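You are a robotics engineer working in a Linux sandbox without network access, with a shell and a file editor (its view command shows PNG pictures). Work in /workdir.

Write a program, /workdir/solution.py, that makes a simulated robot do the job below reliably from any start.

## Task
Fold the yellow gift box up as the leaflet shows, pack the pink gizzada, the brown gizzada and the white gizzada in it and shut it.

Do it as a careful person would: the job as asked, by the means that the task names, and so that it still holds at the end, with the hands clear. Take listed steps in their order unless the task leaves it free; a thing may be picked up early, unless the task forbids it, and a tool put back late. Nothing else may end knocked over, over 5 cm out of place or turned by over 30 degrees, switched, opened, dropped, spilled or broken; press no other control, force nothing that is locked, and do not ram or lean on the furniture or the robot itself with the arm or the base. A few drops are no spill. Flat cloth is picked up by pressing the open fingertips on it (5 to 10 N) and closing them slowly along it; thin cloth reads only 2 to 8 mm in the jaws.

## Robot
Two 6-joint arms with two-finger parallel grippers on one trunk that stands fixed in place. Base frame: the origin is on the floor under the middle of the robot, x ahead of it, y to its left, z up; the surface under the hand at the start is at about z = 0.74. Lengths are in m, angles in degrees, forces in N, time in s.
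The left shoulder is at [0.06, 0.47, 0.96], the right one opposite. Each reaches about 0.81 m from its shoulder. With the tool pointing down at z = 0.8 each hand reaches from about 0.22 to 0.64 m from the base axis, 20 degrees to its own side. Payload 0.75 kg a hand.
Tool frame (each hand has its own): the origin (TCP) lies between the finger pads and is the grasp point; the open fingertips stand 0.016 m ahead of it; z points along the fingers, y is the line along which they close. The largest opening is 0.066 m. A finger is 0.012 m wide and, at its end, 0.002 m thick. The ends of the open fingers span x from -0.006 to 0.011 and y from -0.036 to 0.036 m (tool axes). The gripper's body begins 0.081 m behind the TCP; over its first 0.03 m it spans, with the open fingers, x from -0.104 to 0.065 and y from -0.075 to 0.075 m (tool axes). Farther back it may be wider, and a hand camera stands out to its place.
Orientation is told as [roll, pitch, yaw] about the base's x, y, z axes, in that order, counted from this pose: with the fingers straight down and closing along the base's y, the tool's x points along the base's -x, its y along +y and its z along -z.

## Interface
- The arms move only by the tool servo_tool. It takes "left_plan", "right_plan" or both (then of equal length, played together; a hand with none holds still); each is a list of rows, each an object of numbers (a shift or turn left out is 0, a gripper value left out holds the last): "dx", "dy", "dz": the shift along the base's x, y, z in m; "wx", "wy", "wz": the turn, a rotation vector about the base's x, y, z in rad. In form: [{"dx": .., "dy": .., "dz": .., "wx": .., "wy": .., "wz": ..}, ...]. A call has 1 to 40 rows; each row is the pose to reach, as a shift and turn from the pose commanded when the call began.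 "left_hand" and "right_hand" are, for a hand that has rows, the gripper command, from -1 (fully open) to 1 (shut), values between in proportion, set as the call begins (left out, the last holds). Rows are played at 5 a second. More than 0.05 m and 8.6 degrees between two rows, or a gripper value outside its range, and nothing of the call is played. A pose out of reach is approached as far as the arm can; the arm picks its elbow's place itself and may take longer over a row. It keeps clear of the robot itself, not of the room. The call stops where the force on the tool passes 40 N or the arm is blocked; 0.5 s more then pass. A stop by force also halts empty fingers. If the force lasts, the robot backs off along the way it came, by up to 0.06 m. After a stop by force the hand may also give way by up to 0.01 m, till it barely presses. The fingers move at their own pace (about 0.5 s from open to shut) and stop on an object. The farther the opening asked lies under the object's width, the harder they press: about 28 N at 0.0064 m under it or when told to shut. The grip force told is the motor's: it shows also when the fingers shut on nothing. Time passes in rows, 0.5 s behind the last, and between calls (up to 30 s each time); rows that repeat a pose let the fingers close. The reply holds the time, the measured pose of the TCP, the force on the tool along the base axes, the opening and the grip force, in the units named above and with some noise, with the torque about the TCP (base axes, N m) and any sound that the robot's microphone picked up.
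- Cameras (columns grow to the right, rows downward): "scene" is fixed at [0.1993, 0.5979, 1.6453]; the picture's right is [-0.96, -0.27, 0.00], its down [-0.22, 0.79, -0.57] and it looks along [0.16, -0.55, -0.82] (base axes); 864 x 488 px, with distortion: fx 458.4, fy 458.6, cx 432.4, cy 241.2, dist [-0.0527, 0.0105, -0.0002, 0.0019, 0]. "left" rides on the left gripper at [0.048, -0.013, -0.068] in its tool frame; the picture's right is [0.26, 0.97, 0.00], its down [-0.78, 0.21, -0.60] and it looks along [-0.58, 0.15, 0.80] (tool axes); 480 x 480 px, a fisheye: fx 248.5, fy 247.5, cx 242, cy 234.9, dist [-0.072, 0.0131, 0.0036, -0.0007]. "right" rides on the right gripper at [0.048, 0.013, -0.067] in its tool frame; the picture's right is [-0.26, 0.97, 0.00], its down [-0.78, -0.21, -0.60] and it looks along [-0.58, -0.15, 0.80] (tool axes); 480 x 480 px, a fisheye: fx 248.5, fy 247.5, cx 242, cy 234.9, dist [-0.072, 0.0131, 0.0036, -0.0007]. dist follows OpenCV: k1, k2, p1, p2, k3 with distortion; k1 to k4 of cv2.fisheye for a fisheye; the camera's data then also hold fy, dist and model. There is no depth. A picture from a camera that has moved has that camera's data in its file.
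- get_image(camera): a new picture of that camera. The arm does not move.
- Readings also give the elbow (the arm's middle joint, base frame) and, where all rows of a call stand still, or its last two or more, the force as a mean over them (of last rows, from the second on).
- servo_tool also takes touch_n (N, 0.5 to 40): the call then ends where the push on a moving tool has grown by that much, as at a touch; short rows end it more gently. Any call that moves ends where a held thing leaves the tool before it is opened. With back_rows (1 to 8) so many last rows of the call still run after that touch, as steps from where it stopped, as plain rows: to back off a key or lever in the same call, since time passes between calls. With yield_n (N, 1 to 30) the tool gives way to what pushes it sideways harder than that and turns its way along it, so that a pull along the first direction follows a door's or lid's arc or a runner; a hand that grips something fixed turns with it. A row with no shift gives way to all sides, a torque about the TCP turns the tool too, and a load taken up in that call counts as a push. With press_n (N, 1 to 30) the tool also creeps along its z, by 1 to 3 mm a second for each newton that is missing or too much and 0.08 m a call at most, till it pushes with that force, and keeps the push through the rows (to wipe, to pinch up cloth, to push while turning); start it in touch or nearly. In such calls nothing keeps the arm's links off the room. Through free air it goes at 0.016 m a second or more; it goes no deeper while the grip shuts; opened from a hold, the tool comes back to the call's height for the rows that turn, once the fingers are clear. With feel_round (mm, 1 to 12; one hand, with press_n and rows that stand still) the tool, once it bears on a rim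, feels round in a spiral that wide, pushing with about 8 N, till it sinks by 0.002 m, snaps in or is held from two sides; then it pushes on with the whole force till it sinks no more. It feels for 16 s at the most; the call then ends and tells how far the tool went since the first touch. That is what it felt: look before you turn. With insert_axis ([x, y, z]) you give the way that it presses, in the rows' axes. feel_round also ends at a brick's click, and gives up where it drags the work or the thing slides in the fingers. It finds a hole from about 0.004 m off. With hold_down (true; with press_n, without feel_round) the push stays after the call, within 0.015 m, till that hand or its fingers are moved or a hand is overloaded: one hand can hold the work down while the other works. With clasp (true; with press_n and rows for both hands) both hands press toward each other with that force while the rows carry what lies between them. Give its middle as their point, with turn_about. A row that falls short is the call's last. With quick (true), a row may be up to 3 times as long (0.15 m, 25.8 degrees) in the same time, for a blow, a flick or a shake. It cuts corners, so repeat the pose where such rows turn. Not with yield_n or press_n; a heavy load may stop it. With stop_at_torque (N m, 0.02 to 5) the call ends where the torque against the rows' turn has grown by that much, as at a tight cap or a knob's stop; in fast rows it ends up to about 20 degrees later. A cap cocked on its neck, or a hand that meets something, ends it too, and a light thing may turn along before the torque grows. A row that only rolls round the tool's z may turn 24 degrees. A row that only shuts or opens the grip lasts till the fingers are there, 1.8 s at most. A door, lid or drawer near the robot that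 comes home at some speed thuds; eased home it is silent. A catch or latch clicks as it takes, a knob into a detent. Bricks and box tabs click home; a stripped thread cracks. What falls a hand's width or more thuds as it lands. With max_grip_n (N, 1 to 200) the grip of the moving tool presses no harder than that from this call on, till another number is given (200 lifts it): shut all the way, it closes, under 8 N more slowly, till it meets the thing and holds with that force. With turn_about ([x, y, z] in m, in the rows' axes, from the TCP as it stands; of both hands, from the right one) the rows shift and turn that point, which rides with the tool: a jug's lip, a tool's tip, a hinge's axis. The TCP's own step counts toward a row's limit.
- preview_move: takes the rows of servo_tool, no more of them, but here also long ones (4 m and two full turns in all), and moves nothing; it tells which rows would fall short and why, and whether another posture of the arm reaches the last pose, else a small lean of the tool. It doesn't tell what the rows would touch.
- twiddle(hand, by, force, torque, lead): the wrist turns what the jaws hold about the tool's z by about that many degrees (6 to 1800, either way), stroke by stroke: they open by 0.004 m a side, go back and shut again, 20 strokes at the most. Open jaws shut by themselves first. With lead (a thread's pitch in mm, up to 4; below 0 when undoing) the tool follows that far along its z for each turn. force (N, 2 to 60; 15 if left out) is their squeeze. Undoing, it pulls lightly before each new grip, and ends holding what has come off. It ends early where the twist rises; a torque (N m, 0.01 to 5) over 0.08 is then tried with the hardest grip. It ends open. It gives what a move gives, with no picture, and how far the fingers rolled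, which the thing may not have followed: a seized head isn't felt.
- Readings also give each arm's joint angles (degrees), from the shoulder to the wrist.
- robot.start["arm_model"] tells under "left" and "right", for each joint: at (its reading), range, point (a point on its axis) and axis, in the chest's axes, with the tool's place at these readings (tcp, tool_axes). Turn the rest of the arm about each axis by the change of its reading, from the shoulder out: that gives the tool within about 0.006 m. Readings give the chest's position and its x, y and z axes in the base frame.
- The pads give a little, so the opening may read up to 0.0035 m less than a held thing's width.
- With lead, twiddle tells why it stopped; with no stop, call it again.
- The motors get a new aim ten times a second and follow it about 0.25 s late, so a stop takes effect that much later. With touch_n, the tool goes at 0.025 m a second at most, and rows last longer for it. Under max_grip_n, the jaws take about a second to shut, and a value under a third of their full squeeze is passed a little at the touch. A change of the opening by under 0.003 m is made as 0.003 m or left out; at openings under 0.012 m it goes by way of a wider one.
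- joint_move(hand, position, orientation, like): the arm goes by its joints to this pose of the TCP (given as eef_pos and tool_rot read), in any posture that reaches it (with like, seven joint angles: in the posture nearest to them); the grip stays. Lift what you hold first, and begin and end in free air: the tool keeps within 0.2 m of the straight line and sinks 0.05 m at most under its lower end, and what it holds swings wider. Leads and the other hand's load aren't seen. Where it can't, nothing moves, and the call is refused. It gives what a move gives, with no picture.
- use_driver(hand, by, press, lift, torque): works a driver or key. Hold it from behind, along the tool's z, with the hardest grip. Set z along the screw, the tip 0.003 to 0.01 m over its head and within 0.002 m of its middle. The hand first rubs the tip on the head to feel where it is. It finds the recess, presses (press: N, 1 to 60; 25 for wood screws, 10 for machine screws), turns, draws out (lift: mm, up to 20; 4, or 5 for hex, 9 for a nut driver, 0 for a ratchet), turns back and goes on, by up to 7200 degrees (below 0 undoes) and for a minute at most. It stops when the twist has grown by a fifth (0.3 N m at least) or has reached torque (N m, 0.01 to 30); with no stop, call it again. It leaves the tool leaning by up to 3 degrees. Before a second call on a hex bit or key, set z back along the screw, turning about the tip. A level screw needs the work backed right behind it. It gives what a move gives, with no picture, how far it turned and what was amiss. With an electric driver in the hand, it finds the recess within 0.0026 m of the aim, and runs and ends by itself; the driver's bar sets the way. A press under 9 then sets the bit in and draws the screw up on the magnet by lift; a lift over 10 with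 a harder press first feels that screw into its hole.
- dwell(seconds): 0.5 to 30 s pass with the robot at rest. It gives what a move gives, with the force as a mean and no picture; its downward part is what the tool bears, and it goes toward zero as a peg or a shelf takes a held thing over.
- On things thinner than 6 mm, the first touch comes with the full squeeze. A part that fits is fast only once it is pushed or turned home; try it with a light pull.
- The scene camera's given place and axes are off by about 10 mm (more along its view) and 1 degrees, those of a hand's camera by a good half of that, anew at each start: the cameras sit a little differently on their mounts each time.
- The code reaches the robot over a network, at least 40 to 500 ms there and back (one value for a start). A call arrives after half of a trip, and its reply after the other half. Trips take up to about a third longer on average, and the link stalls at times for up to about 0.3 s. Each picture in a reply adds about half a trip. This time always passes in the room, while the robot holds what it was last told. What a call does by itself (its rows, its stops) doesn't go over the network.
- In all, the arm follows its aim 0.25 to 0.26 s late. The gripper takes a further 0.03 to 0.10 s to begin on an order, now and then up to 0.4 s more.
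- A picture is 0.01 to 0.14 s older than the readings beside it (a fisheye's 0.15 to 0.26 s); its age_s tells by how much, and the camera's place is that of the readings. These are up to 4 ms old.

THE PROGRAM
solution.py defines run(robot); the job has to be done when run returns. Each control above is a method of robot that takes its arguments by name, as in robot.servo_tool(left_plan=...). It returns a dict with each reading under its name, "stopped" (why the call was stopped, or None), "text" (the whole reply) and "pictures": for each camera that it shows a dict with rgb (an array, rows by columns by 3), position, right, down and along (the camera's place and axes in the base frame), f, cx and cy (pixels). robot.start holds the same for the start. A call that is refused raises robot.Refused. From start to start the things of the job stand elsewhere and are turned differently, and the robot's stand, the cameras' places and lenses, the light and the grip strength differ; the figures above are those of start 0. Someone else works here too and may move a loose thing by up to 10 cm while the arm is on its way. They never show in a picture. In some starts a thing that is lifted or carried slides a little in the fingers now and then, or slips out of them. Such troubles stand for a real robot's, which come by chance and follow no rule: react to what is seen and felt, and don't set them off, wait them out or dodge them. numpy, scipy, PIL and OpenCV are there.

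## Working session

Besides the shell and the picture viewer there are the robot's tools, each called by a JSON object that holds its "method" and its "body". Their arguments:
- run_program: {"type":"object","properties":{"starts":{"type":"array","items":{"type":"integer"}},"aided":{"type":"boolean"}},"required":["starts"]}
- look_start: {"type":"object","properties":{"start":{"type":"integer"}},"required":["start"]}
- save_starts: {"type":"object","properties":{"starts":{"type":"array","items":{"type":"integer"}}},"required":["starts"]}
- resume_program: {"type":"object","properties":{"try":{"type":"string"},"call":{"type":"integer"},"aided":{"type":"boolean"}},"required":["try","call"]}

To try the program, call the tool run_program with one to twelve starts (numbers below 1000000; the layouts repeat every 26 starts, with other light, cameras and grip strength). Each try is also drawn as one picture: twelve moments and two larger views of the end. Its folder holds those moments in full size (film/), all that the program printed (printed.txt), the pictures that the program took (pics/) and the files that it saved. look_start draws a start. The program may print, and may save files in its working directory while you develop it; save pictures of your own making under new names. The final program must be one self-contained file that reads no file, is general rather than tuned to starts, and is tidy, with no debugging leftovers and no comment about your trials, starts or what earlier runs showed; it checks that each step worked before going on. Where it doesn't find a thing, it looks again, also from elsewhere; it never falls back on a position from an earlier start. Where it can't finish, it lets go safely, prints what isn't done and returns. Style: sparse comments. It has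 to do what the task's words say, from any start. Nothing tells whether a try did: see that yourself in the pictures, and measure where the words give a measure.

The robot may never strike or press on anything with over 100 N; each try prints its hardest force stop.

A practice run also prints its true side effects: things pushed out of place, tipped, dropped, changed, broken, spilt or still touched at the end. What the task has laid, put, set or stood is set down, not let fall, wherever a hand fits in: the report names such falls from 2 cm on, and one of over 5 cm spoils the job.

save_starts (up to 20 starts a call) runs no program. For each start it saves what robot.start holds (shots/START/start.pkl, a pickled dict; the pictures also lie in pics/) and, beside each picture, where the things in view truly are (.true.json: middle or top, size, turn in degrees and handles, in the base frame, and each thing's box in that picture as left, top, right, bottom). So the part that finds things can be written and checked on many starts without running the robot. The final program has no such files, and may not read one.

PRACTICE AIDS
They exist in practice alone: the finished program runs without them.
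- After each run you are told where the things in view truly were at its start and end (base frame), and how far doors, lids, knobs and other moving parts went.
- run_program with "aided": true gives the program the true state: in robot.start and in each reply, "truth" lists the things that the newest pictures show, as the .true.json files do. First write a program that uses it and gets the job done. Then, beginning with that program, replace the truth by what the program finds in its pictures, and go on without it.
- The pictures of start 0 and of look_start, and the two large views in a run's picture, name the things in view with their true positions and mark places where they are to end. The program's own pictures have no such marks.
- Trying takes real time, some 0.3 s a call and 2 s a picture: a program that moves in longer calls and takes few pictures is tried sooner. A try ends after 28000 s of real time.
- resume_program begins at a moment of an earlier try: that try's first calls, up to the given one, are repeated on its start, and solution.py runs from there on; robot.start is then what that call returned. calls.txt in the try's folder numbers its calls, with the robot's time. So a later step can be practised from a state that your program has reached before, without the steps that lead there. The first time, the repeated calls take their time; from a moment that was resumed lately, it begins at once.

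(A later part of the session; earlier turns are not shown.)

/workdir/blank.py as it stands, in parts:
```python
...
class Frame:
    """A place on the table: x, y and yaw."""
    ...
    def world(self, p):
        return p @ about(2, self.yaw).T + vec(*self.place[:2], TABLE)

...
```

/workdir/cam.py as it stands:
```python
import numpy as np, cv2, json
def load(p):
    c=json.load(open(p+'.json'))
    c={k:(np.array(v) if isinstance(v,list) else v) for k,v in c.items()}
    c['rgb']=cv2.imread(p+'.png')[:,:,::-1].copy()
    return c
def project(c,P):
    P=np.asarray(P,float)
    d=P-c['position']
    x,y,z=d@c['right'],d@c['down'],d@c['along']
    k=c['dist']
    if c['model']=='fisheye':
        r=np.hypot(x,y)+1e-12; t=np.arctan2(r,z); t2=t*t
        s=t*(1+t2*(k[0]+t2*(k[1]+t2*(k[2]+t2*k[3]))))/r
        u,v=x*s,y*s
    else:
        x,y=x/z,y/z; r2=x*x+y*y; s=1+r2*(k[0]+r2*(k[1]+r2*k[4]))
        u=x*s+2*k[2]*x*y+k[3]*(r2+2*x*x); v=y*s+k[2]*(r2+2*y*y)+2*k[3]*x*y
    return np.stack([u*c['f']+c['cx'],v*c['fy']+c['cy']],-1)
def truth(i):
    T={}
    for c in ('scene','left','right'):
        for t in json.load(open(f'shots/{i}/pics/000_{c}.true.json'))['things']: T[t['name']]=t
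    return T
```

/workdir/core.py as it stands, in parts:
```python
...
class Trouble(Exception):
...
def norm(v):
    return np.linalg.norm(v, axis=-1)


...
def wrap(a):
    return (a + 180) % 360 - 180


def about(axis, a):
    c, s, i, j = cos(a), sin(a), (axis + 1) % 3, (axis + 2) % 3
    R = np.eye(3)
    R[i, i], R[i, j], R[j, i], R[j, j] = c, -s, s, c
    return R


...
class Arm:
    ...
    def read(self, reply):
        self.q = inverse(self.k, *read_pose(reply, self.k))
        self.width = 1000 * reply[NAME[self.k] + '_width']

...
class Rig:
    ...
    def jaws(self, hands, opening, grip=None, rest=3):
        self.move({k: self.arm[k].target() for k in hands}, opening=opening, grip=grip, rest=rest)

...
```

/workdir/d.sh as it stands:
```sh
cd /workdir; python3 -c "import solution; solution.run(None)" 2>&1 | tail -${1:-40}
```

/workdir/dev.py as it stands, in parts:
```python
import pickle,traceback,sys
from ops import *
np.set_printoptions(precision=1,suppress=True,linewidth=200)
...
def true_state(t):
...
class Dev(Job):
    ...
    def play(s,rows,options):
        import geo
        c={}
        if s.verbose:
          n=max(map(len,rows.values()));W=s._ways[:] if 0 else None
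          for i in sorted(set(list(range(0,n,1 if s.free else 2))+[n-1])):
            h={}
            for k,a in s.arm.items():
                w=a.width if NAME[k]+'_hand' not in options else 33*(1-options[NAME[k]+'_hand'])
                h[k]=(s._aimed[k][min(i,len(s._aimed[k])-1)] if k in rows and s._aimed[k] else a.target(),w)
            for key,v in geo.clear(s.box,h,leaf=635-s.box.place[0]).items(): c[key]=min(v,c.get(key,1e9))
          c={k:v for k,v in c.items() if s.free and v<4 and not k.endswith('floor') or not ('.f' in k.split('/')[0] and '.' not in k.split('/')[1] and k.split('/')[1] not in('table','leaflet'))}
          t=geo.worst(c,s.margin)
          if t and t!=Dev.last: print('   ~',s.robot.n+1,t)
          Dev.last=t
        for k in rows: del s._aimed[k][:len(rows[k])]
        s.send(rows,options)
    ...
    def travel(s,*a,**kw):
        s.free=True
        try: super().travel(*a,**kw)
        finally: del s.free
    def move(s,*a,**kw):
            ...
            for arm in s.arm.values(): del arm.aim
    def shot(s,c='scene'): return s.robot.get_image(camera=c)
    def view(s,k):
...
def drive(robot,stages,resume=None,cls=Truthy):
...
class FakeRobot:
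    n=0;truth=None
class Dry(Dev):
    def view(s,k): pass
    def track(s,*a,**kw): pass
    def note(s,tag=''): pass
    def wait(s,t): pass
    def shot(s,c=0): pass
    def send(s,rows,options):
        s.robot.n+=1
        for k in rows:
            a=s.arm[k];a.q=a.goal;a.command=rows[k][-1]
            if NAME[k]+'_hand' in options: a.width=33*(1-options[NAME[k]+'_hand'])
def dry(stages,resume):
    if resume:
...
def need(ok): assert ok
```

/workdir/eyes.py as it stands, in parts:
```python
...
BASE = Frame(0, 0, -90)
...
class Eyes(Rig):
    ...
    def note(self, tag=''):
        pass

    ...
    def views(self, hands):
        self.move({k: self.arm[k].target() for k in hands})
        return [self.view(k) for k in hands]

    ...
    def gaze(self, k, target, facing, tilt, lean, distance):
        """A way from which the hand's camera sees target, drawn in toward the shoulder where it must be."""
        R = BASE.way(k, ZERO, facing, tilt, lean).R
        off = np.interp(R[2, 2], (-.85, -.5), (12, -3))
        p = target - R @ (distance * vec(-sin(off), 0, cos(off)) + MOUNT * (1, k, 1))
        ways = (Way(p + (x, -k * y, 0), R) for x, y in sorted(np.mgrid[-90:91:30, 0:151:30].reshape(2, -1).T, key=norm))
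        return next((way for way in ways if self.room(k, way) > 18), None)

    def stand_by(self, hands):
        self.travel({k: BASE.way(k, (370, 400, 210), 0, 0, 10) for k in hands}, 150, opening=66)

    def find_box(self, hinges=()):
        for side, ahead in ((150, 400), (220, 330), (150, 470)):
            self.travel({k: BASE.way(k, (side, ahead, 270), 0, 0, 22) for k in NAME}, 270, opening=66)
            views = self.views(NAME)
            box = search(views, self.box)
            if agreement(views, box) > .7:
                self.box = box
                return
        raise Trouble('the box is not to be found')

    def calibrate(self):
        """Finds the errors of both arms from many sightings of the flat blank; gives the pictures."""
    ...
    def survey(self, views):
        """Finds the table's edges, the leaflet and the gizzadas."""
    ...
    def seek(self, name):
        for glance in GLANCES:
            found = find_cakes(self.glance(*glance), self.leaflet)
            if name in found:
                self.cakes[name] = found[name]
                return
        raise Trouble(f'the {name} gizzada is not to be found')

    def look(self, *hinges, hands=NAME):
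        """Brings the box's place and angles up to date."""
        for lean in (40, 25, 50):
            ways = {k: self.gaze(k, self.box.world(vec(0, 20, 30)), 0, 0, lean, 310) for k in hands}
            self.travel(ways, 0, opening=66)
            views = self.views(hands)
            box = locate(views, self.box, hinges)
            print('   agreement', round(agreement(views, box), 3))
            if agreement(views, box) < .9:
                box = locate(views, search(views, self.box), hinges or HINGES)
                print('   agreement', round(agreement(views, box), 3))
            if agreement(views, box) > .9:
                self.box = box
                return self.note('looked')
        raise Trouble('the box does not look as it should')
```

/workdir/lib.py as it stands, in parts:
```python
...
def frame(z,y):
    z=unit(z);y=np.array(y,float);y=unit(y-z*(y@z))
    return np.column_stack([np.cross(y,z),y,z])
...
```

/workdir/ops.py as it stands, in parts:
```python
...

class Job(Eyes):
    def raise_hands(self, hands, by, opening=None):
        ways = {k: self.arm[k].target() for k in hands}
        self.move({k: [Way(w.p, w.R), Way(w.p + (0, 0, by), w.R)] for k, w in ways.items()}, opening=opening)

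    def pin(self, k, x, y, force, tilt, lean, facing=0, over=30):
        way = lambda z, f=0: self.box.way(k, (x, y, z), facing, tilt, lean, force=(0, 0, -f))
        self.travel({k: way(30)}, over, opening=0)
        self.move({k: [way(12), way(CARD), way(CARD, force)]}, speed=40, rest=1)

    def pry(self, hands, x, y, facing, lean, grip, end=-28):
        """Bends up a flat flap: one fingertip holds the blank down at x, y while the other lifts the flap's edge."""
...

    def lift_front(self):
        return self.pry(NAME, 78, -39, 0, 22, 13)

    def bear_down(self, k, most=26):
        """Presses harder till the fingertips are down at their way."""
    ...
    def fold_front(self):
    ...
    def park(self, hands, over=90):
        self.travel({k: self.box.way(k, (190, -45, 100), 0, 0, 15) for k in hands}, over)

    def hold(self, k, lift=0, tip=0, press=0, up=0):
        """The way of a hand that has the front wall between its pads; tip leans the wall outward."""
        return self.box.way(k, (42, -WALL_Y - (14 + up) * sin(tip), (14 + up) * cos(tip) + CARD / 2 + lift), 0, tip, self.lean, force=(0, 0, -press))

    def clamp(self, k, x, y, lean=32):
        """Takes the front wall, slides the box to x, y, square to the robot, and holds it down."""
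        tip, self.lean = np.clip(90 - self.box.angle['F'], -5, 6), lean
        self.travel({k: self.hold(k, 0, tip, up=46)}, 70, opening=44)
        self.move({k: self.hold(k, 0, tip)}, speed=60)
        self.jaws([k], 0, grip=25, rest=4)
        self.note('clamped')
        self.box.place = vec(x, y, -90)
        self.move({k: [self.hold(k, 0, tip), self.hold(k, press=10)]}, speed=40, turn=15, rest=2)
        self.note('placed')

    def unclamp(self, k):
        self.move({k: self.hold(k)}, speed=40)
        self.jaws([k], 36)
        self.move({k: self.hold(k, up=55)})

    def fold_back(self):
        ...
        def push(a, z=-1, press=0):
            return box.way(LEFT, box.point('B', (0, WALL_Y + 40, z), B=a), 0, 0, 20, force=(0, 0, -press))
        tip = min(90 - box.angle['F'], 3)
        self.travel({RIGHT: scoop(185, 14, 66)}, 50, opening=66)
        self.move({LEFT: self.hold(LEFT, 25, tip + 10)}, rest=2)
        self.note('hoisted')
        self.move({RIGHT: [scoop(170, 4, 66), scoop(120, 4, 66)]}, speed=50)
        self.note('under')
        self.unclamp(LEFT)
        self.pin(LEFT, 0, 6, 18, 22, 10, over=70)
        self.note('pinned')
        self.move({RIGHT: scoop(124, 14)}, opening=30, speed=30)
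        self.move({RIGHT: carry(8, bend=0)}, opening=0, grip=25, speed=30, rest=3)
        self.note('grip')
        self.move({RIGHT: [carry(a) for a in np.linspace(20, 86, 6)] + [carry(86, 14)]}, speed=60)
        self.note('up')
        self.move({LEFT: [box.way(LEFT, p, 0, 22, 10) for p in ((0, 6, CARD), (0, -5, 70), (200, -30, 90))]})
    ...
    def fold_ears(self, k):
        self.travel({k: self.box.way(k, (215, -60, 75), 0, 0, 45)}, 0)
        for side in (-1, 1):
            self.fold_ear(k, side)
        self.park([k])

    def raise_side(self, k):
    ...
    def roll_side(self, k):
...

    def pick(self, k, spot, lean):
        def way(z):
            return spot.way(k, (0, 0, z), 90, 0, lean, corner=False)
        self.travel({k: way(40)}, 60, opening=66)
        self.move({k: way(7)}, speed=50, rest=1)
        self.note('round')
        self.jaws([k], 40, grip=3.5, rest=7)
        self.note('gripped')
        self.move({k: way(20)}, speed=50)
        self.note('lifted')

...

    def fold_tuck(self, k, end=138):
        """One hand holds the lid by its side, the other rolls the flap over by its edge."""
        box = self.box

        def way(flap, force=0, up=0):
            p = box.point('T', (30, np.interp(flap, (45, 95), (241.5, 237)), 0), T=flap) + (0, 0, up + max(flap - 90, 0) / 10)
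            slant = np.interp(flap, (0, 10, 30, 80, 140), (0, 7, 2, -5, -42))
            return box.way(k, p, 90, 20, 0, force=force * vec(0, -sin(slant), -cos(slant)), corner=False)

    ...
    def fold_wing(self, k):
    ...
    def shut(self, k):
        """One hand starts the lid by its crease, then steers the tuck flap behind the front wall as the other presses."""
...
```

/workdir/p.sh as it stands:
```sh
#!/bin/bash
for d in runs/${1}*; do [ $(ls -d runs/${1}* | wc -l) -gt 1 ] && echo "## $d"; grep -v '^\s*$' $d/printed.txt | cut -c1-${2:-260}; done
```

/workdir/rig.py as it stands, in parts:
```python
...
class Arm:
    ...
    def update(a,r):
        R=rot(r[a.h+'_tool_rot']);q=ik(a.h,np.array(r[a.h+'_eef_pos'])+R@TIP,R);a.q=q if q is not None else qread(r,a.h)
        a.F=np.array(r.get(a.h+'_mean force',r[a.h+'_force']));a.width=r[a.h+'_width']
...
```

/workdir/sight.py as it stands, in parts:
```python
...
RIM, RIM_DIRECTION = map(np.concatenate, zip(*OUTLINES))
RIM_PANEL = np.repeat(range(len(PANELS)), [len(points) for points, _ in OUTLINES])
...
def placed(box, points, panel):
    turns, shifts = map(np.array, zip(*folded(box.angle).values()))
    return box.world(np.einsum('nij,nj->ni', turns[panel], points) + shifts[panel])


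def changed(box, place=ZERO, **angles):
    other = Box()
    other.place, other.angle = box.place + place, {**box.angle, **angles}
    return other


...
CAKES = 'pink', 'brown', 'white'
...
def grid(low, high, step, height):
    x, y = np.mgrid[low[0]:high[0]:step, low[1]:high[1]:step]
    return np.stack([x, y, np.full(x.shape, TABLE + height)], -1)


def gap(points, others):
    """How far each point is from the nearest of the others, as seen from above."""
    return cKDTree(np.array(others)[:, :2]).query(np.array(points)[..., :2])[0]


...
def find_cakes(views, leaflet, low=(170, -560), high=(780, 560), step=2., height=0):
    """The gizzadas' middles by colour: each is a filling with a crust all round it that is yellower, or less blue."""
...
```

```bash
cd /workdir && python3 - <<'E'
s=open('ops.py').read()
s=s.replace('''class Job(Eyes):
''','''class Folder(Eyes):
    holder = None

''')
s=s.replace('''        tip, self.lean = np.clip(90 - self.box.angle['F'], -5, 6), lean
''','''        if self.holder == k:
            return
        self.unclamp()
        tip, self.lean, self.holder = np.clip(90 - self.box.angle['F'], -5, 6), lean, k
''')
s=s.replace('''    def unclamp(self, k):
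        self.move({k: self.hold(k)}, speed=40)
        self.jaws([k], 36)
        self.move({k: self.hold(k, up=55)})
''','''    def unclamp(self, park=True):
        k, self.holder = self.holder, None
        if k:
            self.move({k: self.hold(k)}, speed=40)
            self.jaws([k], 36)
            self.move({k: self.hold(k, up=55)})
            if park:
                self.park([k])

    def look(self, *hinges):
        self.observe([k for k in NAME if k != self.holder], hinges)
''')
s=s.replace("self.unclamp(LEFT)","self.unclamp(park=False)")
s=s.replace('''        self.note('placed')
''','''        self.note('placed')
        self.look()
''')
i=s.index("    def pick(self");j=s.index("    def fold_tuck")
s=s[:i]+s[j:]
s=s.replace('''    def lift_front(self):
        return self.pry(NAME, 78, -39, 0, 22, 13)
''','''    def lift_front(self):
        self.pry(NAME, 78, -39, 0, 22, 13)
        self.box.angle['F'] = 9
''')
open('ops.py','w').write(s)
s=open('eyes.py').read()
s=s.replace("def look(self, *hinges, hands=NAME):","def observe(self, hands, hinges):").replace("def find_box(self, hinges=()):","def find_box(self):")
open('eyes.py','w').write(s)
E
cat > main.py <<'E'
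from ops import *

HUB = vec(0, 35, 0)
PACK_LEAN = -20
FACINGS = 90, 60, 30, 0, 120, -30, 150, -60, -90


def side_of(spot):
    return LEFT if spot[1] > 0 else RIGHT


class Packer(Folder):
    def over(self, k, spot, z, facing, lean):
        return BASE.way(k, (-k * spot[1], spot[0], z), facing, 0, lean, corner=False)

    def best_facing(self, k, spot, lean):
        """The facing with which a hand comes down on a spot most freely, and the room that it has then."""
        rooms = [min(25, *(self.room(k, self.over(k, spot, z, facing, lean)) for z in (7, 50))) for facing in FACINGS]
        return FACINGS[np.argmax(rooms)], max(rooms)

    def spy_cake(self, k, name, spot, height=0):
        found = find_cakes(self.views([k]), self.leaflet, spot - 60, spot + 60, 1., height)
        return found.get(name)

    def pick(self, name, leans=(PACK_LEAN,)):
        """Takes a gizzada by its crust; gives the hand and its lean."""
        for _ in range(5):
            spot = self.cakes[name]
            k = side_of(spot)
            lean = max(leans, key=lambda lean: min(self.best_facing(k, spot, lean)[1], 15))
            facing = self.best_facing(k, spot, lean)[0]
            self.travel({k: self.over(k, spot, 42, facing, lean)}, 60, opening=66)
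            seen = self.spy_cake(k, name, spot)
            if seen is None:
                self.seek(name)
                continue
            self.cakes[name] = seen
            if norm(seen - spot) > 12:
                continue
            self.move({k: [self.over(k, seen, z, facing, lean) for z in (28, 7)]}, speed=50, rest=1)
            self.note('round')
            self.jaws([k], 36, grip=3.5, rest=7)
            self.note('gripped')
            if 40 < self.arm[k].width < 55:
                self.move({k: self.over(k, seen, 30, facing, lean)}, speed=50)
                self.note('lifted')
                return k, lean
            self.jaws([k], 66, grip=200)
            self.raise_hands([k], 35)
        raise Trouble(f'the {name} gizzada cannot be gripped')

    def set_down(self, k, way, opening):
        self.move({k: way}, speed=30, rest=1, firm=[k])
        self.note('down')
        self.jaws([k], opening, grip=200)
        self.raise_hands([k], 34)
        self.note('set')

    def in_the_way(self, spots):
        """Whether the blank will slide, or a hand will work, at these spots."""
        swept = np.concatenate([placed(changed(self.box, place - self.box.place), RIM, RIM_PANEL)[::3] for place in self.route(180)])
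        return (gap(spots, swept) < 45) | (abs(spots[..., 1]) < 305)

    def obstructs(self, name):
        spot = self.cakes[name]
        return self.in_the_way(spot) or self.best_facing(side_of(spot), spot, PACK_LEAN)[1] < 8

    def set_aside(self, name):
        k, lean = self.pick(name, (PACK_LEAN, -30, -40))
        spots = grid((self.edge + 55, self.right + 45), (620, self.left - 45), 10, 0).reshape(-1, 3)[:, :2]
        others = [spot for other, spot in self.cakes.items() if other != name]
        spots = spots[(k * spots[:, 1] < -320) & ~self.in_the_way(spots) & (gap(spots, others) > 90) & (gap(spots, self.leaflet) > 90)]
        for spot in sorted(spots, key=lambda spot: norm((spot - (450, -340 * k)) * (1, 2))):
            facing, room = self.best_facing(k, spot, lean)
            if min(room, self.best_facing(k, spot, PACK_LEAN)[1]) > 15:
                break
        else:
            raise Trouble(f'there is no room to set the {name} gizzada aside')
        self.travel({k: self.over(k, spot, 30, facing, lean)}, 30)
        self.cakes[name] = spot
        self.set_down(k, self.over(k, spot, 6, facing, lean), 66)

    def route(self, most):
        """Places of the flat blank on its way to the bench: to where it can turn freely, round by so much at most, and on."""
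        goal, turn = vec(self.bench + HUB[1], 0), wrap(-90 - self.box.yaw)
        pivot = max((goal - (back, 0) for back in range(0, 31, 5)), key=lambda p: min(gap(p, self.leaflet), 230))
        yaw = self.box.yaw + np.clip(turn, -most, most)
        keys = [(*self.box.world(HUB)[:2], self.box.yaw), (*pivot, self.box.yaw), (*pivot, yaw), (*(goal if abs(turn) <= most else pivot), yaw)]
        hubs = np.concatenate([np.linspace(a, b, 2 + int(norm(vec(*b) - a) / 10)) for a, b in zip(keys, keys[1:])])
        return [hub - about(2, hub[2]) @ HUB for hub in hubs]

    def drag(self):
        """Slides and turns the flat blank with a fingertip of each hand pressed on it."""
        frames = [Frame(*place) for place in self.route(95)]
        spoke = about(2, -(frames[0].yaw + frames[-1].yaw) / 2) @ vec(0, -80, 0)

        def way(k, frame, z, force=0):
            x, y = frame.world(HUB + k * spoke)[:2]
            return BASE.way(k, (-k * y, x, z), facing[k], 0, 35, force=(0, 0, -force))
        facing = {}
        for k in NAME:
            rooms = {}
            for facing[k] in (0, -15, 15, -30, 30):
                rooms[facing[k]] = min(20, *(self.room(k, way(k, frame, CARD), 0) for frame in frames))
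            facing[k] = max(rooms, key=rooms.get)
            print('   drag rooms', rooms)
        self.travel({k: way(k, frames[0], 25) for k in NAME}, 70, opening=0)
        self.move({k: [way(k, frames[0], CARD), way(k, frames[0], CARD, 5)] for k in NAME}, speed=40, rest=1)
        self.note('on')
        self.move({k: [way(k, frame, CARD, 5) for frame in frames] for k in NAME}, speed=60, rest=1)
        self.box.place = frames[-1].place
        self.note('dragged')
        self.raise_hands(NAME, 40)

    def on_bench(self):
        return norm(self.box.place[:2] - (self.bench, 0)) < 12 and abs(wrap(self.box.yaw + 90)) < 3

    def inside(self, k, x, z, y=3):
        return self.box.way(k, (k * x, y, z), 90, 0, PACK_LEAN, corner=False)

    def pack(self, name, x):
        k, _ = self.pick(name)
        self.travel({k: self.inside(k, k * 200, 40, -30)}, 30)
        self.move({k: [self.inside(k, k * 180, 72, -25), self.inside(k, x, 72, -15), self.inside(k, x, 66)]})
        self.move({k: self.inside(k, x, 26)}, speed=50, firm=[k])
        self.set_down(k, self.inside(k, x, CARD + 6), 58)
        return k

    def leave(self, k, x):
        self.move({k: [self.inside(k, x, 66), self.inside(k, x, 72, -15), self.inside(k, k * 200, 72, -30)]})

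    def spread(self, k):
        self.move({k: self.inside(k, 0, 40)}, opening=0, grip=200, rest=1)
        self.move({k: self.inside(k, 0, 11)}, speed=60, firm=[k])
        for width in (24, 34, 44, 51):
            self.jaws([k], width, rest=1)
        self.note('spread')


class Job(Packer):
    def prepare(self):
        self.survey(self.calibrate())
        self.bench = max(352, self.edge + 120)

    def make_room(self):
        for name in CAKES:
            if self.obstructs(name):
                self.set_aside(name)

    def square_up(self):
        self.look()
        while not self.on_bench():
            self.drag()
            self.look()
E
python3 - <<'E'
s=open('/workdir/dev.py').read()
s=s.replace('from ops import *','from main import *')
s=s.replace('''class Dry(Dev):
    def view(s,k): pass
''','''class Dry(Dev):
    def view(s,k): pass
    def observe(s,hands,hinges): s.travel({k: s.gaze(k, s.box.world(vec(0, 20, 30)), 0, 0, 40, 310) for k in hands},0,opening=66)
    def spy_cake(s,k,name,spot,height=0): return spot
''')
s=s.replace("a.width=33*(1-options[NAME[k]+'_hand'])\ndef dry","a.width=33*(1-options[NAME[k]+'_hand'])+10*(options.get('max_grip_n')==3.5)\ndef dry")
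s=s.replace("leaf=635-s.box.place[0]","leaf=s.leaflet[:,0].min()+20-s.box.place[0]")
s=s.replace('''    def shot(s,c='scene'):''','''    def observe(s,hands,hinges):
        super().observe(hands,hinges)
        if s.robot.truth:
            x,A,tilt,G=true_state(s.robot.truth)
            print('   seen',s.box.place,{n:f'{s.box.angle[n]:.0f}/{A[n]:.0f}' for n in A if n in hinges or abs(A[n]-s.box.angle[n])>3})
    def shot(s,c='scene'):''')
open('/workdir/dev.py','w').write(s)
E
cat > t8.py <<'E'
from dev import *
import cam,io,contextlib
for i in map(int,sys.argv[1:]) if sys.argv[1:] else range(26):
    T=cam.truth(i);b=T['yellow gift box']
    r=FakeRobot();r.start=pickle.load(open(f'/workdir/shots/{i}/start.pkl','rb'));j=Dry(r)
    j.box.place=vec(b['centre'][0]*1000,b['centre'][1]*1000,b['yaw'])
    j.cakes={n:1000*vec(*T[n+' gizzada']['centre'][:2]) for n in CAKES}
    near=min(placed(j.box,RIM,RIM_PANEL)[:,0].min(),min(c[0] for c in j.cakes.values())-40)
    j.edge,j.right,j.left=near,-480,max(420,max(c[1] for c in j.cakes.values())+40);j.bench=max(352,j.edge+120)
    j.leaflet=np.linspace((j.edge+450,-250),(j.edge+450,100),40)
    print('#####',i,j.box.place,round(near))
    try:
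        j.stand_by(NAME);j.make_room();print(j.cakes);j.square_up()
    except Trouble as e: print('TROUBLE',e)
E
time python3 t8.py 2>&1 | cut -c1-200 | sed 's/np.float64//g' | grep -v "drag rooms {0: 20"
```

```text
##### 0 [ 317.   81. -101.] 198
{'pink': array([270., 390.]), 'brown': array([452.9, 335. ]), 'white': array([ 452.9, -345. ])}
##### 1 [445. -13. -24.] 188
{'pink': array([453., 335.]), 'brown': array([363., 345.]), 'white': array([ 378., -366.])}
##### 2 [399. -86.   7.] 186
{'pink': array([451.2, 335. ]), 'brown': array([361.2, 345. ]), 'white': array([ 343., -370.])}
##### 3 [ 347. -118.  -77.] 224
{'pink': array([449.3, 335. ]), 'brown': array([539.3, 345. ]), 'white': array([ 316., -367.])}
##### 4 [ 358.  -22. -119.] 212
{'pink': array([446.7, 335. ]), 'brown': array([536.7, 345. ]), 'white': array([ 294., -312.])}
##### 5 [358. -45. -96.] 248
{'pink': array([453.2, 335. ]), 'brown': array([363.2, 345. ]), 'white': array([ 453.2, -345. ])}
##### 6 [ 395. -130.  -45.] 216
{'pink': array([451.1, 335. ]), 'brown': array([357., 322.]), 'white': array([ 425., -347.])}
##### 7 [416. -67.  52.] 178
{'pink': array([382.5, 335. ]), 'brown': array([469., 308.]), 'white': array([ 452.5, -345. ])}
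##### 8 [ 291. -113.  -93.] 186
{'pink': array([451.1, 335. ]), 'brown': array([361.1, 345. ]), 'white': array([ 411., -407.])}
##### 9 [390.   9. -93.] 285
{'pink': array([450.1, 335. ]), 'brown': array([360.1, 345. ]), 'white': array([ 450.1, -345. ])}
##### 10 [408. -62. -15.] 195
{'pink': array([449.7, 335. ]), 'brown': array([539.7, 345. ]), 'white': array([ 403., -350.])}
##### 11 [ 443. -120.  111.] 191
{'pink': array([446.4, 335. ]), 'brown': array([536.4, 345. ]), 'white': array([ 338., -379.])}
   drag rooms {0: (-5.589780976995996), -15: (7.786736390799234), 15: (-26.017381632989554), -30: (-5.962300141434054), 30: (-26.03847198862087)}
   ~ 20 L.joint2=8
##### 12 [445.  56.  93.] 200
{'pink': array([340., 317.]), 'brown': array([445.1, 335. ]), 'white': array([ 445.1, -345. ])}
##### 13 [ 352.    8. -115.] 185
{'pink': array([406., 350.]), 'brown': array([500., 335.]), 'white': array([ 375., -305.])}
##### 14 [345. -48. -79.] 212
{'pink': array([447., 335.]), 'brown': array([356., 319.]), 'white': array([ 271., -307.])}
##### 15 [352. -83. -94.] 245
{'pink': array([450.5, 345. ]), 'brown': array([360.5, 335. ]), 'white': array([ 450.5, -345. ])}
##### 16 [365.  13. 136.] 140
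{'pink': array([414.8, 335. ]), 'brown': array([505., 320.]), 'white': array([ 454.8, -345. ])}
   drag rooms {0: (19.017813055190118), -15: (7.339608164338301), 15: 20, -30: (-6.115390731304785), 30: 20}
   drag rooms {0: (2.7047700891251907), -15: (-8.973434801726626), 15: (18.131134088179493), -30: (-16.10763022021041), 30: 20}
##### 17 [440.  -2. 152.] 235
{'pink': array([449.8, 335. ]), 'brown': array([539.8, 335. ]), 'white': array([ 449.8, -345. ])}
##### 18 [435. -11. 138.] 214
{'pink': array([468.8, 345. ]), 'brown': array([378.8, 335. ]), 'white': array([ 316., -309.])}
##### 19 [379. 105. -81.] 201
{'pink': array([401., 431.]), 'brown': array([241., 310.]), 'white': array([ 446., -345.])}
##### 20 [430.  16.  82.] 181
{'pink': array([446., 335.]), 'brown': array([536., 345.]), 'white': array([ 446., -345.])}
##### 21 [378. -95. -87.] 273
{'pink': array([448.1, 335. ]), 'brown': array([538.1, 345. ]), 'white': array([ 448.1, -345. ])}
##### 22 [337. -35. -88.] 234
{'pink': array([285., 345.]), 'brown': array([448.9, 335. ]), 'white': array([ 448.9, -345. ])}
##### 23 [499.   1. 100.] 249
{'pink': array([453.8, 335. ]), 'brown': array([363.8, 345. ]), 'white': array([ 453.8, -345. ])}
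   drag rooms {0: (19.863784033700824), -15: (16.643880142308145), 15: (4.875838982460692), -30: (-5.259298470714244), 30: (-26.005810776810534)}
##### 24 [ 376. -108.  -33.] 177
{'pink': array([451.8, 335. ]), 'brown': array([361.8, 345. ]), 'white': array([ 346., -430.])}
##### 25 [ 343.  -57. -102.] 222
{'pink': array([437.1, 345. ]), 'brown': array([527.1, 335. ]), 'white': array([ 382., -343.])}
real	0m46.157s
user	0m45.905s
sys	0m0.103s
```

```bash
cd /workdir && python3 - <<'E'
s=open('ops.py').read()
i=s.index("        if self.holder == k:\n");j=s.index("        self.box.place = vec(x, y, -90)")
s=s[:i]+'''        tip = np.clip(90 - self.box.angle['F'], -5, 6)
        if self.holder != k:
            self.unclamp()
            self.lean, self.holder = lean, k
            self.travel({k: self.hold(k, 0, tip, up=46)}, 70, opening=44)
            self.move({k: self.hold(k, 0, tip)}, speed=60)
            self.jaws([k], 0, grip=25, rest=4)
            self.note('clamped')
'''+s[j:]
open('ops.py','w').write(s)
s=open('main.py').read()
s=s.replace("        self.bench = max(352, self.edge + 120)\n","        self.bench = max(352, self.edge + 120)\n        self.station = max(395, self.bench)\n")
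open('main.py','w').write(s)
E
cat > solution.py <<'E'
import sys; sys.path.insert(0,'/workdir')
from dev import *
S=['j.prepare(),j.note()','j.make_room()','j.square_up()',
'j.lift_front(),j.look("F"),need(j.box.angle["F"]>4)',
'j.fold_front(),j.look("F"),need(j.box.angle["F"]>75)',
'j.clamp(LEFT,j.bench,-20,10)','j.fold_back(),j.look("B","L","rw"),need(j.box.angle["B"]>75)',
'j.clamp(LEFT,j.station,-10)','j.fold_ears(RIGHT),j.look("rfe","rbe")',
'j.clamp(RIGHT,j.station,-10)','j.fold_ears(LEFT),j.look("lfe","lbe")',
'j.raise_side(LEFT),j.look("lo","lt","li"),need(j.box.angle["lo"]>25)','j.roll_side(LEFT),j.park([LEFT]),j.look("lo"),need(j.box.angle["lo"]>85)',
'j.clamp(LEFT,j.station,-10)',
'j.raise_side(RIGHT),j.look("ro","rt","ri"),need(j.box.angle["ro"]>25)','j.roll_side(RIGHT),j.park([RIGHT]),j.look("ro"),need(j.box.angle["ro"]>85)',
'j.clamp(LEFT,j.station,20),j.unclamp(),j.look()',
'j.leave(j.pack("pink",-44),-44)','j.spread(j.pack("brown",44)),j.leave(LEFT,0),j.park([LEFT])','j.leave(j.pack("white",0),0),j.look("L","T")',
'j.fold_tuck(RIGHT),j.look("L","T")','j.fold_wing(LEFT),j.park([RIGHT],175),j.park([LEFT],0),j.look("lw")','j.fold_wing(RIGHT),j.park([LEFT],175),j.park([RIGHT],0),j.look("rw")',
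'j.shut(RIGHT),j.look("L")']
def run(robot):
    if robot is None:
        return dry(['j.__dict__.update(bench=352,station=395,cakes=dict(pink=vec(450,335),brown=vec(360,345),white=vec(450,-345)),leaflet=np.linspace((620,-200),(620,200),40)),setattr(j.box,"place",vec(352,0,-90)),j.stand_by(NAME),j.look()']+[s.split(',need')[0] for s in S[3:]],None)
    drive(robot,S,cls=Dev)
E
./d.sh 200 | grep -v "hover\|short" | sed 's/[LR].f[-+]\/F=-[05]//g; s/[LR].cam\/\(L\|lw\|rw\)=[345]//g' | grep -v '~ [0-9]* *$' | cut -c1-170
```

```text
== dry j.__dict__.update(bench=352,station=395,cakes=dict(pink=vec(450,335),brown=vec(360,345),white=vec(450,-345)),leaflet=np.linspace((620,-200),(620,200),40)),setattr(
== dry j.lift_front(),j.look("F") 12
== dry j.fold_front(),j.look("F") 22
== dry j.clamp(LEFT,j.bench,-20,10) 27
   ~ 34 R.f+/rw=-1
== dry j.fold_back(),j.look("B","L","rw") 50
== dry j.clamp(LEFT,j.station,-10) 55
   ~ 65 R.rail/rw=6
== dry j.fold_ears(RIGHT),j.look("rfe","rbe") 70
== dry j.clamp(RIGHT,j.station,-10) 79
   ~ 89 L.rail/lw=6
== dry j.fold_ears(LEFT),j.look("lfe","lbe") 94
   ~ 102 L.cam/T=5
== dry j.raise_side(LEFT),j.look("lo","lt","li") 104
== dry j.roll_side(LEFT),j.park([LEFT]),j.look("lo") 126
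== dry j.clamp(LEFT,j.station,-10) 135
   ~ 136   R.joint6=7
   ~ 137 R.joint6=7
   ~ 143 R.cam/T=5
== dry j.raise_side(RIGHT),j.look("ro","rt","ri") 145
== dry j.roll_side(RIGHT),j.park([RIGHT]),j.look("ro") 167
== dry j.clamp(LEFT,j.station,20),j.unclamp(),j.look() 174
== dry j.leave(j.pack("pink",-44),-44) 185
== dry j.spread(j.pack("brown",44)),j.leave(LEFT,0),j.park([LEFT]) 203
== dry j.leave(j.pack("white",0),0),j.look("L","T") 215
   ~ 219 L.f-/lw=-2 L.f-/L=-2 L.f+/L=-1 L.f+/lw=-1
== dry j.fold_tuck(RIGHT),j.look("L","T") 233
   ~ 236 R.f+/T=-2 R.f-/T=-1 R.f+/L=-1 R.f-/L=0
== dry j.fold_wing(LEFT),j.park([RIGHT],175),j.park([LEFT],0),j.look("lw") 249
   ~ 252 L.f-/T=-2 L.f+/T=-2 L.f-/L=-1 L.f+/L=0
== dry j.fold_wing(RIGHT),j.park([LEFT],175),j.park([RIGHT],0),j.look("rw") 265
   ~ 269 L.f-/T=-1 L.f-/L=-1 L.f+/L=-0 L.f+/T=0
   ~ 272 R.f+/L=-3 R.f-/L=-2
   ~ 281 L.body/stand=1
   ~ 282 R.f+/L=-0 R.f-/L=-0
== dry j.shut(RIGHT),j.look("L") 289
```

{"method": "run_program", "body": {"starts": [22], "aided": true}}

```text
start 22: the program ran to its end; ended at 407 s after 243 calls; force stops 0; side effects: none; picture: runs/063_start22/film.png
truly, at the start (base frame, m): yellow gift box middle [0.337, -0.035, 0.741], turned -88.0 degrees; pink gizzada middle [0.285, 0.345, 0.749], turned -114.0 degrees; yellow gift box inside top [0.341, -0.035, 0.743], turned -88.0 degrees; brown gizzada middle [0.434, 0.212, 0.749], turned -131.0 degrees; white gizzada middle [0.42, -0.29, 0.749], turned 139.0 degrees; yellow gift box right outer wall middle [0.341, -0.167, 0.741], turned to -0.0 degrees (shut 90.0, open 0.0); yellow gift box right front ear middle [0.267, -0.165, 0.741], turned to -0.0 degrees (shut 90.0, open 0.0); yellow gift box right wall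 top middle [0.342, -0.195, 0.741], turned to 0.0 degrees (shut 90.0, open 0.0); yellow gift box left inner wall middle [0.33, 0.151, 0.741], turned to 0.0 degrees (shut 90.0, open 0.0); yellow gift box right inner wall middle [0.343, -0.221, 0.741], turned to 0.0 degrees (shut 90.0, open 0.0); yellow gift box left wall top middle [0.331, 0.125, 0.741], turned to 0.0 degrees (shut 90.0, open 0.0); yellow gift box right back ear middle [0.415, -0.159, 0.741], turned to 0.0 degrees (shut 90.0, open 0.0); yellow gift box front wall middle [0.261, -0.038, 0.741], turned to 0.0 degrees (shut 90.0, open 0.0); yellow gift box left back ear middle [0.406, 0.095, 0.741], turned to 0.0 degrees (shut 90.0, open 0.0); yellow gift box left outer wall middle [0.332, 0.098, 0.741], turned to -0.0 degrees (shut 90.0, open 0.0); yellow gift box back wall middle [0.412, -0.032, 0.741], turned to -0.0 degrees (shut 90.0, open 0.0)
truly, at the end (base frame, m): yellow gift box middle [0.356, -0.017, 0.741], turned -93.0 degrees; pink gizzada middle [0.285, 0.345, 0.749], turned -114.0 degrees; yellow gift box inside top [0.36, -0.018, 0.743], turned -93.0 degrees; brown gizzada middle [0.455, 0.326, 0.749], turned -101.0 degrees; white gizzada middle [0.443, -0.354, 0.749], turned 107.0 degrees; yellow gift box left lid wing middle [0.419, 0.093, 0.84], turned to 0.0 degrees (shut 90.0, open 0.0); yellow gift box right lid wing middle [0.406, -0.134, 0.84], turned to 2.2 degrees (shut 90.0, open 0.0); yellow gift box tuck flap middle [0.417, -0.021, 0.91], turned to 0.0 degrees (shut 90.0, open 0.0); yellow gift box left back ear middle [0.426, 0.103, 0.763], turned to -27.4 degrees (shut 90.0, open 0.0); yellow gift box right back ear middle [0.412, -0.145, 0.763], turned to -27.4 degrees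 (shut 90.0, open 0.0); yellow gift box lid middle [0.413, -0.021, 0.839], turned to 0.8 degrees (shut 90.0, open 0.0); yellow gift box left front ear middle [0.299, 0.109, 0.765], turned to -35.7 degrees (shut 90.0, open 0.0); yellow gift box left wall top middle [0.365, 0.142, 0.742], turned to 0.0 degrees (shut 90.0, open 0.0); yellow gift box left outer wall middle [0.364, 0.115, 0.742], turned to 0.0 degrees (shut 90.0, open 0.0); yellow gift box left inner wall middle [0.367, 0.169, 0.742], turned to -0.0 degrees (shut 90.0, open 0.0); yellow gift box right inner wall middle [0.346, -0.203, 0.743], turned to -0.0 degrees (shut 90.0, open 0.0)
truly, parts that move: yellow gift box right outer wall turns from 90 (shut) to 0 (open) degrees: -0 at the start, -0 to 0.9 on the way, 0.9 at the end; yellow gift box right front ear turns from 90 (shut) to 0 (open) degrees: -0 at the start, -67.2 to -0 on the way, -35.7 at the end; yellow gift box right wall top turns from 90 (shut) to 0 (open) degrees: 0 at the start, 0 to 0 on the way, 0 at the end; yellow gift box left inner wall turns from 90 (shut) to 0 (open) degrees: 0 at the start, 0 to 0 on the way, -0 at the end; yellow gift box right inner wall turns from 90 (shut) to 0 (open) degrees: 0 at the start, 0 to 0 on the way, -0 at the end; yellow gift box left wall top turns from 90 (shut) to 0 (open) degrees: 0 at the start, 0 to 0 on the way, 0 at the end; yellow gift box right back ear turns from 90 (shut) to 0 (open) degrees: 0 at the start, -54.6 to 0.3 on the way, -27.4 at the end; yellow gift box front wall turns from 90 (shut) to 0 (open) degrees: 0 at the start, 0 to 157.3 on the way, 91.8 at the end
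```

```bash
cd /workdir && ./p.sh 063 220 | grep -v "~" | sed 's/np.float64//g'
```

```text
   misfits [1.8 0.7 1.5 3.6 1.1 1.3 0.8 1.8 0.9 1.2 0.6 2.  0.8 1.7 0.7 1.6 1.3 1.5 0.9 0.8 0.9 1.  0.6 1.1 0.9 2.4 1.2 1.1] [array([-0.9,  0.3, -0.1, -1.2,  3.4, -1.7,  0.1,  2. ,  2. ,  5.8, -1.8, -3.3,  0. , -0.2,  0.
   cake pink 0.099 [276.  354.  755.5] [216. 133. 160.] -0.19 next 0.0 [ 170.  -560.   755.5]
   cake brown 0.045 [428.  220.  755.5] [169. 116.  86.] 0.01 next 0.012 [522.   90.  755.5]
   cake white 0.047 [ 424.  -280.   755.5] [208. 203. 197.] 0.01 next 0.013 [534.  530.  755.5]
   table 172.0 -560.0 524.0 leaflet [ 640. -136.] [856. 352.]
106  | l [-334   11  231] e[ 0 -2  0] w66 g0 | r [277 -23 231] e[ 0 -1  0] w66 g0 | pink [-375.2  -30.4    9. ] | brown [-234.1  110.9    9. ] | white [266.3  68.9   9. ] | box d[ 7.  -0.2] -1.1 
== done j.prepare(),j.note() call 106 t 169.3
   cake pink 0.0 [367.1 160.9 755.5] [0. 0. 0.] 0.0 next 0.0 [367.1 160.9 755.5]
   cake brown 0.063 [429.1 222.9 755.5] [149. 101.  78.] -0.0 next 0.001 [388.1 226.9 755.5]
   cake white 0.001 [460.1 180.9 755.5] [170. 142. 131.] -0.01 next 0.0 [367.1 160.9 755.5]
110 round | l [-243  107    8] e[2 0 1] w66 g0 | box d[ 6.9 -0.1] -1.1 
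111 gripped | l [-245  105    6] e[-1 -1 -1] w45 g2 | brown [-235.  112.    9.] | box d[ 6.9 -0.1] -1.1 
112 lifted | l [-247  104   28] e[-2 -3 -2] w45 g3 | brown [-236.1  110.    31. ] | box d[ 6.9 -0.1] -1.1 
114 down | l [-357  130    6] e[-1 -1  0] w45 g2 | brown [-346.7  138.2    9. ] | box d[ 7.  -0.1] -1.1 
116 set | l [-356  132   39] e[ 0  2 -1] w66 g0 | box d[ 7.  -0.1] -1.1 
   cake pink 0.0 [ 364.5 -340.5  755.5] [0. 0. 0.] 0.0 next 0.0 [ 364.5 -340.5  755.5]
   cake brown 0.01 [ 459.5 -259.5  755.5] [132.  95.  80.] -0.02 next 0.0 [ 364.5 -340.5  755.5]
   cake white 0.057 [ 424.5 -280.5  755.5] [193. 183. 171.] 0.02 next 0.0 [ 463.5 -320.5  755.5]
120 round | r [257  73   6] e[ 0 -1 -1] w66 g0 | box d[ 6.9 -0.1] -1.1 
121 gripped | r [260  74   6] e[ 3  0 -1] w44 g3 | white [268.4  69.8   9. ] | box d[ 6.9 -0.1] -1.1 
122 lifted | r [257  73  29] e[ 0 -1 -1] w44 g3 | white [265.3  69.   32. ] | box d[ 6.9 -0.1] -1.1 
124 down | r [323  94   7] e[0 1 1] w44 g2 | white [331.5  88.3  10. ] | box d[ 6.9 -0.1] -1.1 
126 set | r [323  93  40] e[0 0 0] w65 g0 | white [331.5  88.3   9. ] | box d[ 6.9 -0.1] -1.1 
== done j.make_room() call 126 t 207.3
   agreement 0.982
130 looked | l [-143   41  201] e[0 0 0] w66 g0 | r [145  26 201] e[0 1 0] w65 g0 | box d[7.5 0.1] -1.1 
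   seen [336.1 -27.4 -86.8] {}
   drag rooms {0: 20, -15: (13.789368586557163), 15: 20, -30: (-8.811966405037893), 30: 20}
   drag rooms {0: 20, -15: 20, 15: 20, -30: (7.151744188841771), 30: 20}
132 on | l [-73  37   8] e[2 0 1] w0 g26 | r [76 34  7] e[1 1 0] w0 g26 | box d[7.6 0.2] -1.0 
133 dragged | l [-70  29   7] e[ 5 -9  1] w0 g26 | r [81 38  7] e[6 5 0] w0 g26 | box d[16.5 -2.3] 2.9 
   agreement 0.979
138 looked | l [-150   44  201] e[-1  1  0] w66 g0 | r [139  25 200] e[ 0 -2 -1] w66 g0 | box d[8.1 0.1] -1.1 
   seen [350.1  -6.9 -86.6] {}
   drag rooms {0: 20, -15: (17.208375992077894), 15: 20, -30: (-5.217264016704605), 30: 20}
   drag rooms {0: 20, -15: 20, 15: 20, -30: (7.13444317908133), 30: 20}
140 on | l [-75  38   7] e[0 1 1] w0 g26 | r [75 32  6] e[ 0 -1  0] w0 g23 | box d[8.2 0.1] -1.1 
141 dragged | l [-71  32   7] e[ 4 -5  1] w0 g26 | r [80 35  6] e[5 2 0] w0 g23 | box d[14.9 -1.1] 2.3 
   agreement 0.981
146 looked | l [-146   41  201] e[ 3 -1  0] w66 g0 | r [139  26 201] e[0 0 1] w66 g0 | box d[ 7.8 -0.2] -0.9 
   seen [351.3  -6.2 -86.8] {}
   drag rooms {0: 20, -15: (17.458758094098254), 15: 20, -30: (-4.98707004284394), 30: 20}
   drag rooms {0: 20, -15: 20, 15: 20, -30: (7.153050328899031), 30: 20}
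148 on | l [-75  38   7] e[0 1 1] w0 g25 | r [76 33  7] e[1 0 0] w0 g26 | box d[ 7.9 -0. ] -0.9 
149 dragged | l [-72  34   7] e[ 3 -4  1] w0 g25 | r [80 37  6] e[5 4 0] w0 g26 | box d[13.9 -0.1] 2.2 
   agreement 0.982
154 looked | l [-146   41  199] e[ 1 -2 -1] w66 g0 | r [141  27 202] e[1 1 1] w66 g0 | box d[8.  0.5] -1.1 
   seen [350.9  -5.7 -86.8] {}
   drag rooms {0: 20, -15: (17.419777403545364), 15: 20, -30: (-4.993764296364058), 30: 20}
   drag rooms {0: 20, -15: 20, 15: 20, -30: (7.147455071360881), 30: 20}
156 on | l [-74  37   7] e[1 0 1] w0 g26 | r [75 32  6] e[ 0 -1  0] w0 g25 | box d[8.  0.5] -1.1 
157 dragged | l [-72  32   7] e[ 3 -5  1] w0 g26 | r [77 36  6] e[2 3 0] w0 g26 | box d[12.4  0.8] 2.2 
   agreement 0.978
162 looked | l [-145   38  200] e[ 1 -2 -1] w66 g0 | r [142  27 202] e[0 2 1] w66 g0 | box d[ 8.1 -0. ] -1.0 
   seen [352.3  -3.9 -87. ] {}
   drag rooms {0: 20, -15: (17.779936187452936), 15: 20, -30: (-4.621563645724447), 30: 20}
   drag rooms {0: 20, -15: 20, 15: 20, -30: (7.1679817056817186), 30: 20}
164 on | l [-75  36   7] e[0 0 1] w0 g26 | r [76 34  7] e[1 0 0] w0 g26 | box d[8.4 0.4] -1.0 
165 dragged | l [-74  33   7] e[ 1 -4  1] w0 g25 | r [78 37  7] e[3 4 0] w0 g26 | box d[12.2  1. ] 1.9 
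   agreement 0.983
170 looked | l [-147   39  201] e[ 0 -1  0] w65 g0 | r [142  27 200] e[1 2 0] w66 g0 | box d[7.9 0.4] -1.1 
   seen [352.8  -4.6 -87.2] {}
== done j.square_up() call 170 t 258.8
   hover {-1: (1.5), 1: (2.6)} {-1: (2.41137254502293), 1: (3.3467658209703908)}
175 grip | l [-76 -72   5] e[-4 -3  2] w60 g12 | r [ 73 -72   4] e[ 1 -4  1] w57 g13 | box d[ 7.9 -1.3] -1.3 
177 lift | l [-73 -69  18] e[-1 -6  2] w52 g8 | r [ 73 -69  17] e[ 1 -6  1] w52 g12 | box d[ 7.9 -1.2] -1.3 F=32
180 free | l [-73 -73  34] e[ 0 -1 -2] w66 g0 | r [ 71 -74  35] e[-1 -2  0] w66 g0 | box d[7.9 5.6] -2.0 F=9
   agreement 0.983
184 looked | l [-144   32  200] e[ 0 -1 -1] w66 g0 | r [144  23 202] e[0 0 1] w66 g0 | box d[7.9 0.6] -1.1 F=8 L=-1
   seen [357.9  -4.3 -88.1] {'F': '9/8'}
== done j.lift_front(),j.look("F"),need(j.box.angle["F"]>4) call 184 t 282.0
190 down | l [ 0 10  7] e[ 2 -2  1] w0 g26 | r [19 17 33] e[ 0 -1  5] w66 g0 | box d[8.8 1.1] -1.1 F=146 L=-0 lfe=-21 rfe=-21
191 dwell | box d[9.  1.1] -1.1 F=157 lfe=-67 rfe=-67
194 free | l [-2  8 65] e[-1 -4 -2] w0 g25 | r [184 -44 101] e[-1  1  0] w66 g0 | box d[9.3 1.1] -1.1 F=92 lfe=-36 rfe=-36
   agreement 0.935
198 looked | l [-148   36  198] e[-3  0 -3] w66 g0 | r [142  27 200] e[-1  0  0] w66 g0 | box d[8.1 0.1] -1.1 
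   seen [358.8  -5.5 -88.1] {'rfe': '-2/-36', 'lfe': '-1/-36', 'F': '91/92'}
== done j.fold_front(),j.look("F"),need(j.box.angle["F"]>75) call 198 t 313.5
201 clamped | l [-36 -53  16] e[ 0 -1 -1] w2 g33 | box d[8.2 0.3] -1.2 F=91
202 placed | l [-38 -51  16] e[-2  1  0] w2 g33 | box d[5.3 2.7] -1.1 
   agreement 0.954
205 looked | r [146  30 202] e[-1 -1  1] w66 g0 | box d[7.5 0.6] -1.1 
   seen [354.1 -17.8 -90. ] {'lfe': '-1/-36', 'rfe': '-2/-36'}
== done j.clamp(LEFT,j.bench,-20,10) call 205 t 323.9
207 hoisted | l [-36 -54  40] e[ 0  1 -1] w2 g33 | r [164 162  41] e[ 0 -1  1] w66 g0 | box d[8.6 1. ] -1.8 tilt 5 F=75
208 under | r [102 166  29] e[3 3 0] w66 g0 | box d[7.2 1.4] -0.7 tilt 4 
213 pinned | l [5 5 5] e[-1  0  1] w0 g26 | box d[9.1 2.6] -1.0 B=5 F=92 L=2 rw=9
215 grip | r [115 162  26] e[ 3  2 -2] w2 g30 | box d[9.4 2.9] -0.7 rw=38
216 up | r [121  52 109] e[ 5  1 -3] w2 g31 | box d[9.5 2.9] -0.7 B=87 L=6 rw=7
217 unpinned | l [-192  -29   90] e[ 2  1 -1] w0 g25 | box d[9.4 2.6] -0.6 
218 over | r [118 -29  72] e[ 2  5 -1] w2 g30 | box d[ 5.1 -1.1] -0.0 B=135 L=10 rw=-6
221 pushed | l [ 5 22 26] e[-1  6  4] w0 g26 | r [118 -34  65] e[2 6 2] w2 g30 | box d[ 5.2 -1.1] -0.1 B=144 L=3 rbe=-15 rw=-10
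   short 3.7 [  0.   0. -14.]
   short 1.9 [  0.   0. -21.]
   short 1.2 [  0.   0. -25.]
224 down | l [ 5 19 22] e[0 3 0] w0 g26 | box d[ 5.  -1.7] -0.3 B=149 L=-3 lbe=-31 rbe=-31 rw=-11
225 dwell | box d[ 4.6 -3.3] -0.7 B=155 L=-10 lbe=-55 rbe=-55 rw=-12
231 free | l [-187  -47  100] e[-3 -2 -2] w0 g26 | r [184 -45 101] e[0 0 0] w30 g0 | box d[-0.6  2. ] -3.2 B=87 L=-0 rbe=-27 rw=2
   agreement 0.871
   agreement 0.871
   agreement 0.884
   agreement 0.874
   agreement 0.882
   agreement 0.881
Traceback (most recent call last):
  File "/workdir/dev.py", line 120, in drive
    eval(st,dict(globals(),j=job)) if isinstance(st,str) else st(job)
  File "<string>", line 1, in <module>
  File "/workdir/ops.py", line 122, in look
    self.observe([k for k in NAME if k != self.holder], hinges)
  File "/workdir/dev.py", line 95, in observe
    super().observe(hands,hinges)
  File "/workdir/eyes.py", line 117, in observe
    raise Trouble('the box does not look as it should')
core.Trouble: the box does not look as it should
243 exc | l [-157   34  197] e[-1  1  0] w65 g0 | r [155  35 198] e[-1  2  2] w66 g0 | box d[-0.5  1.9] -3.2 lbe=-27
```

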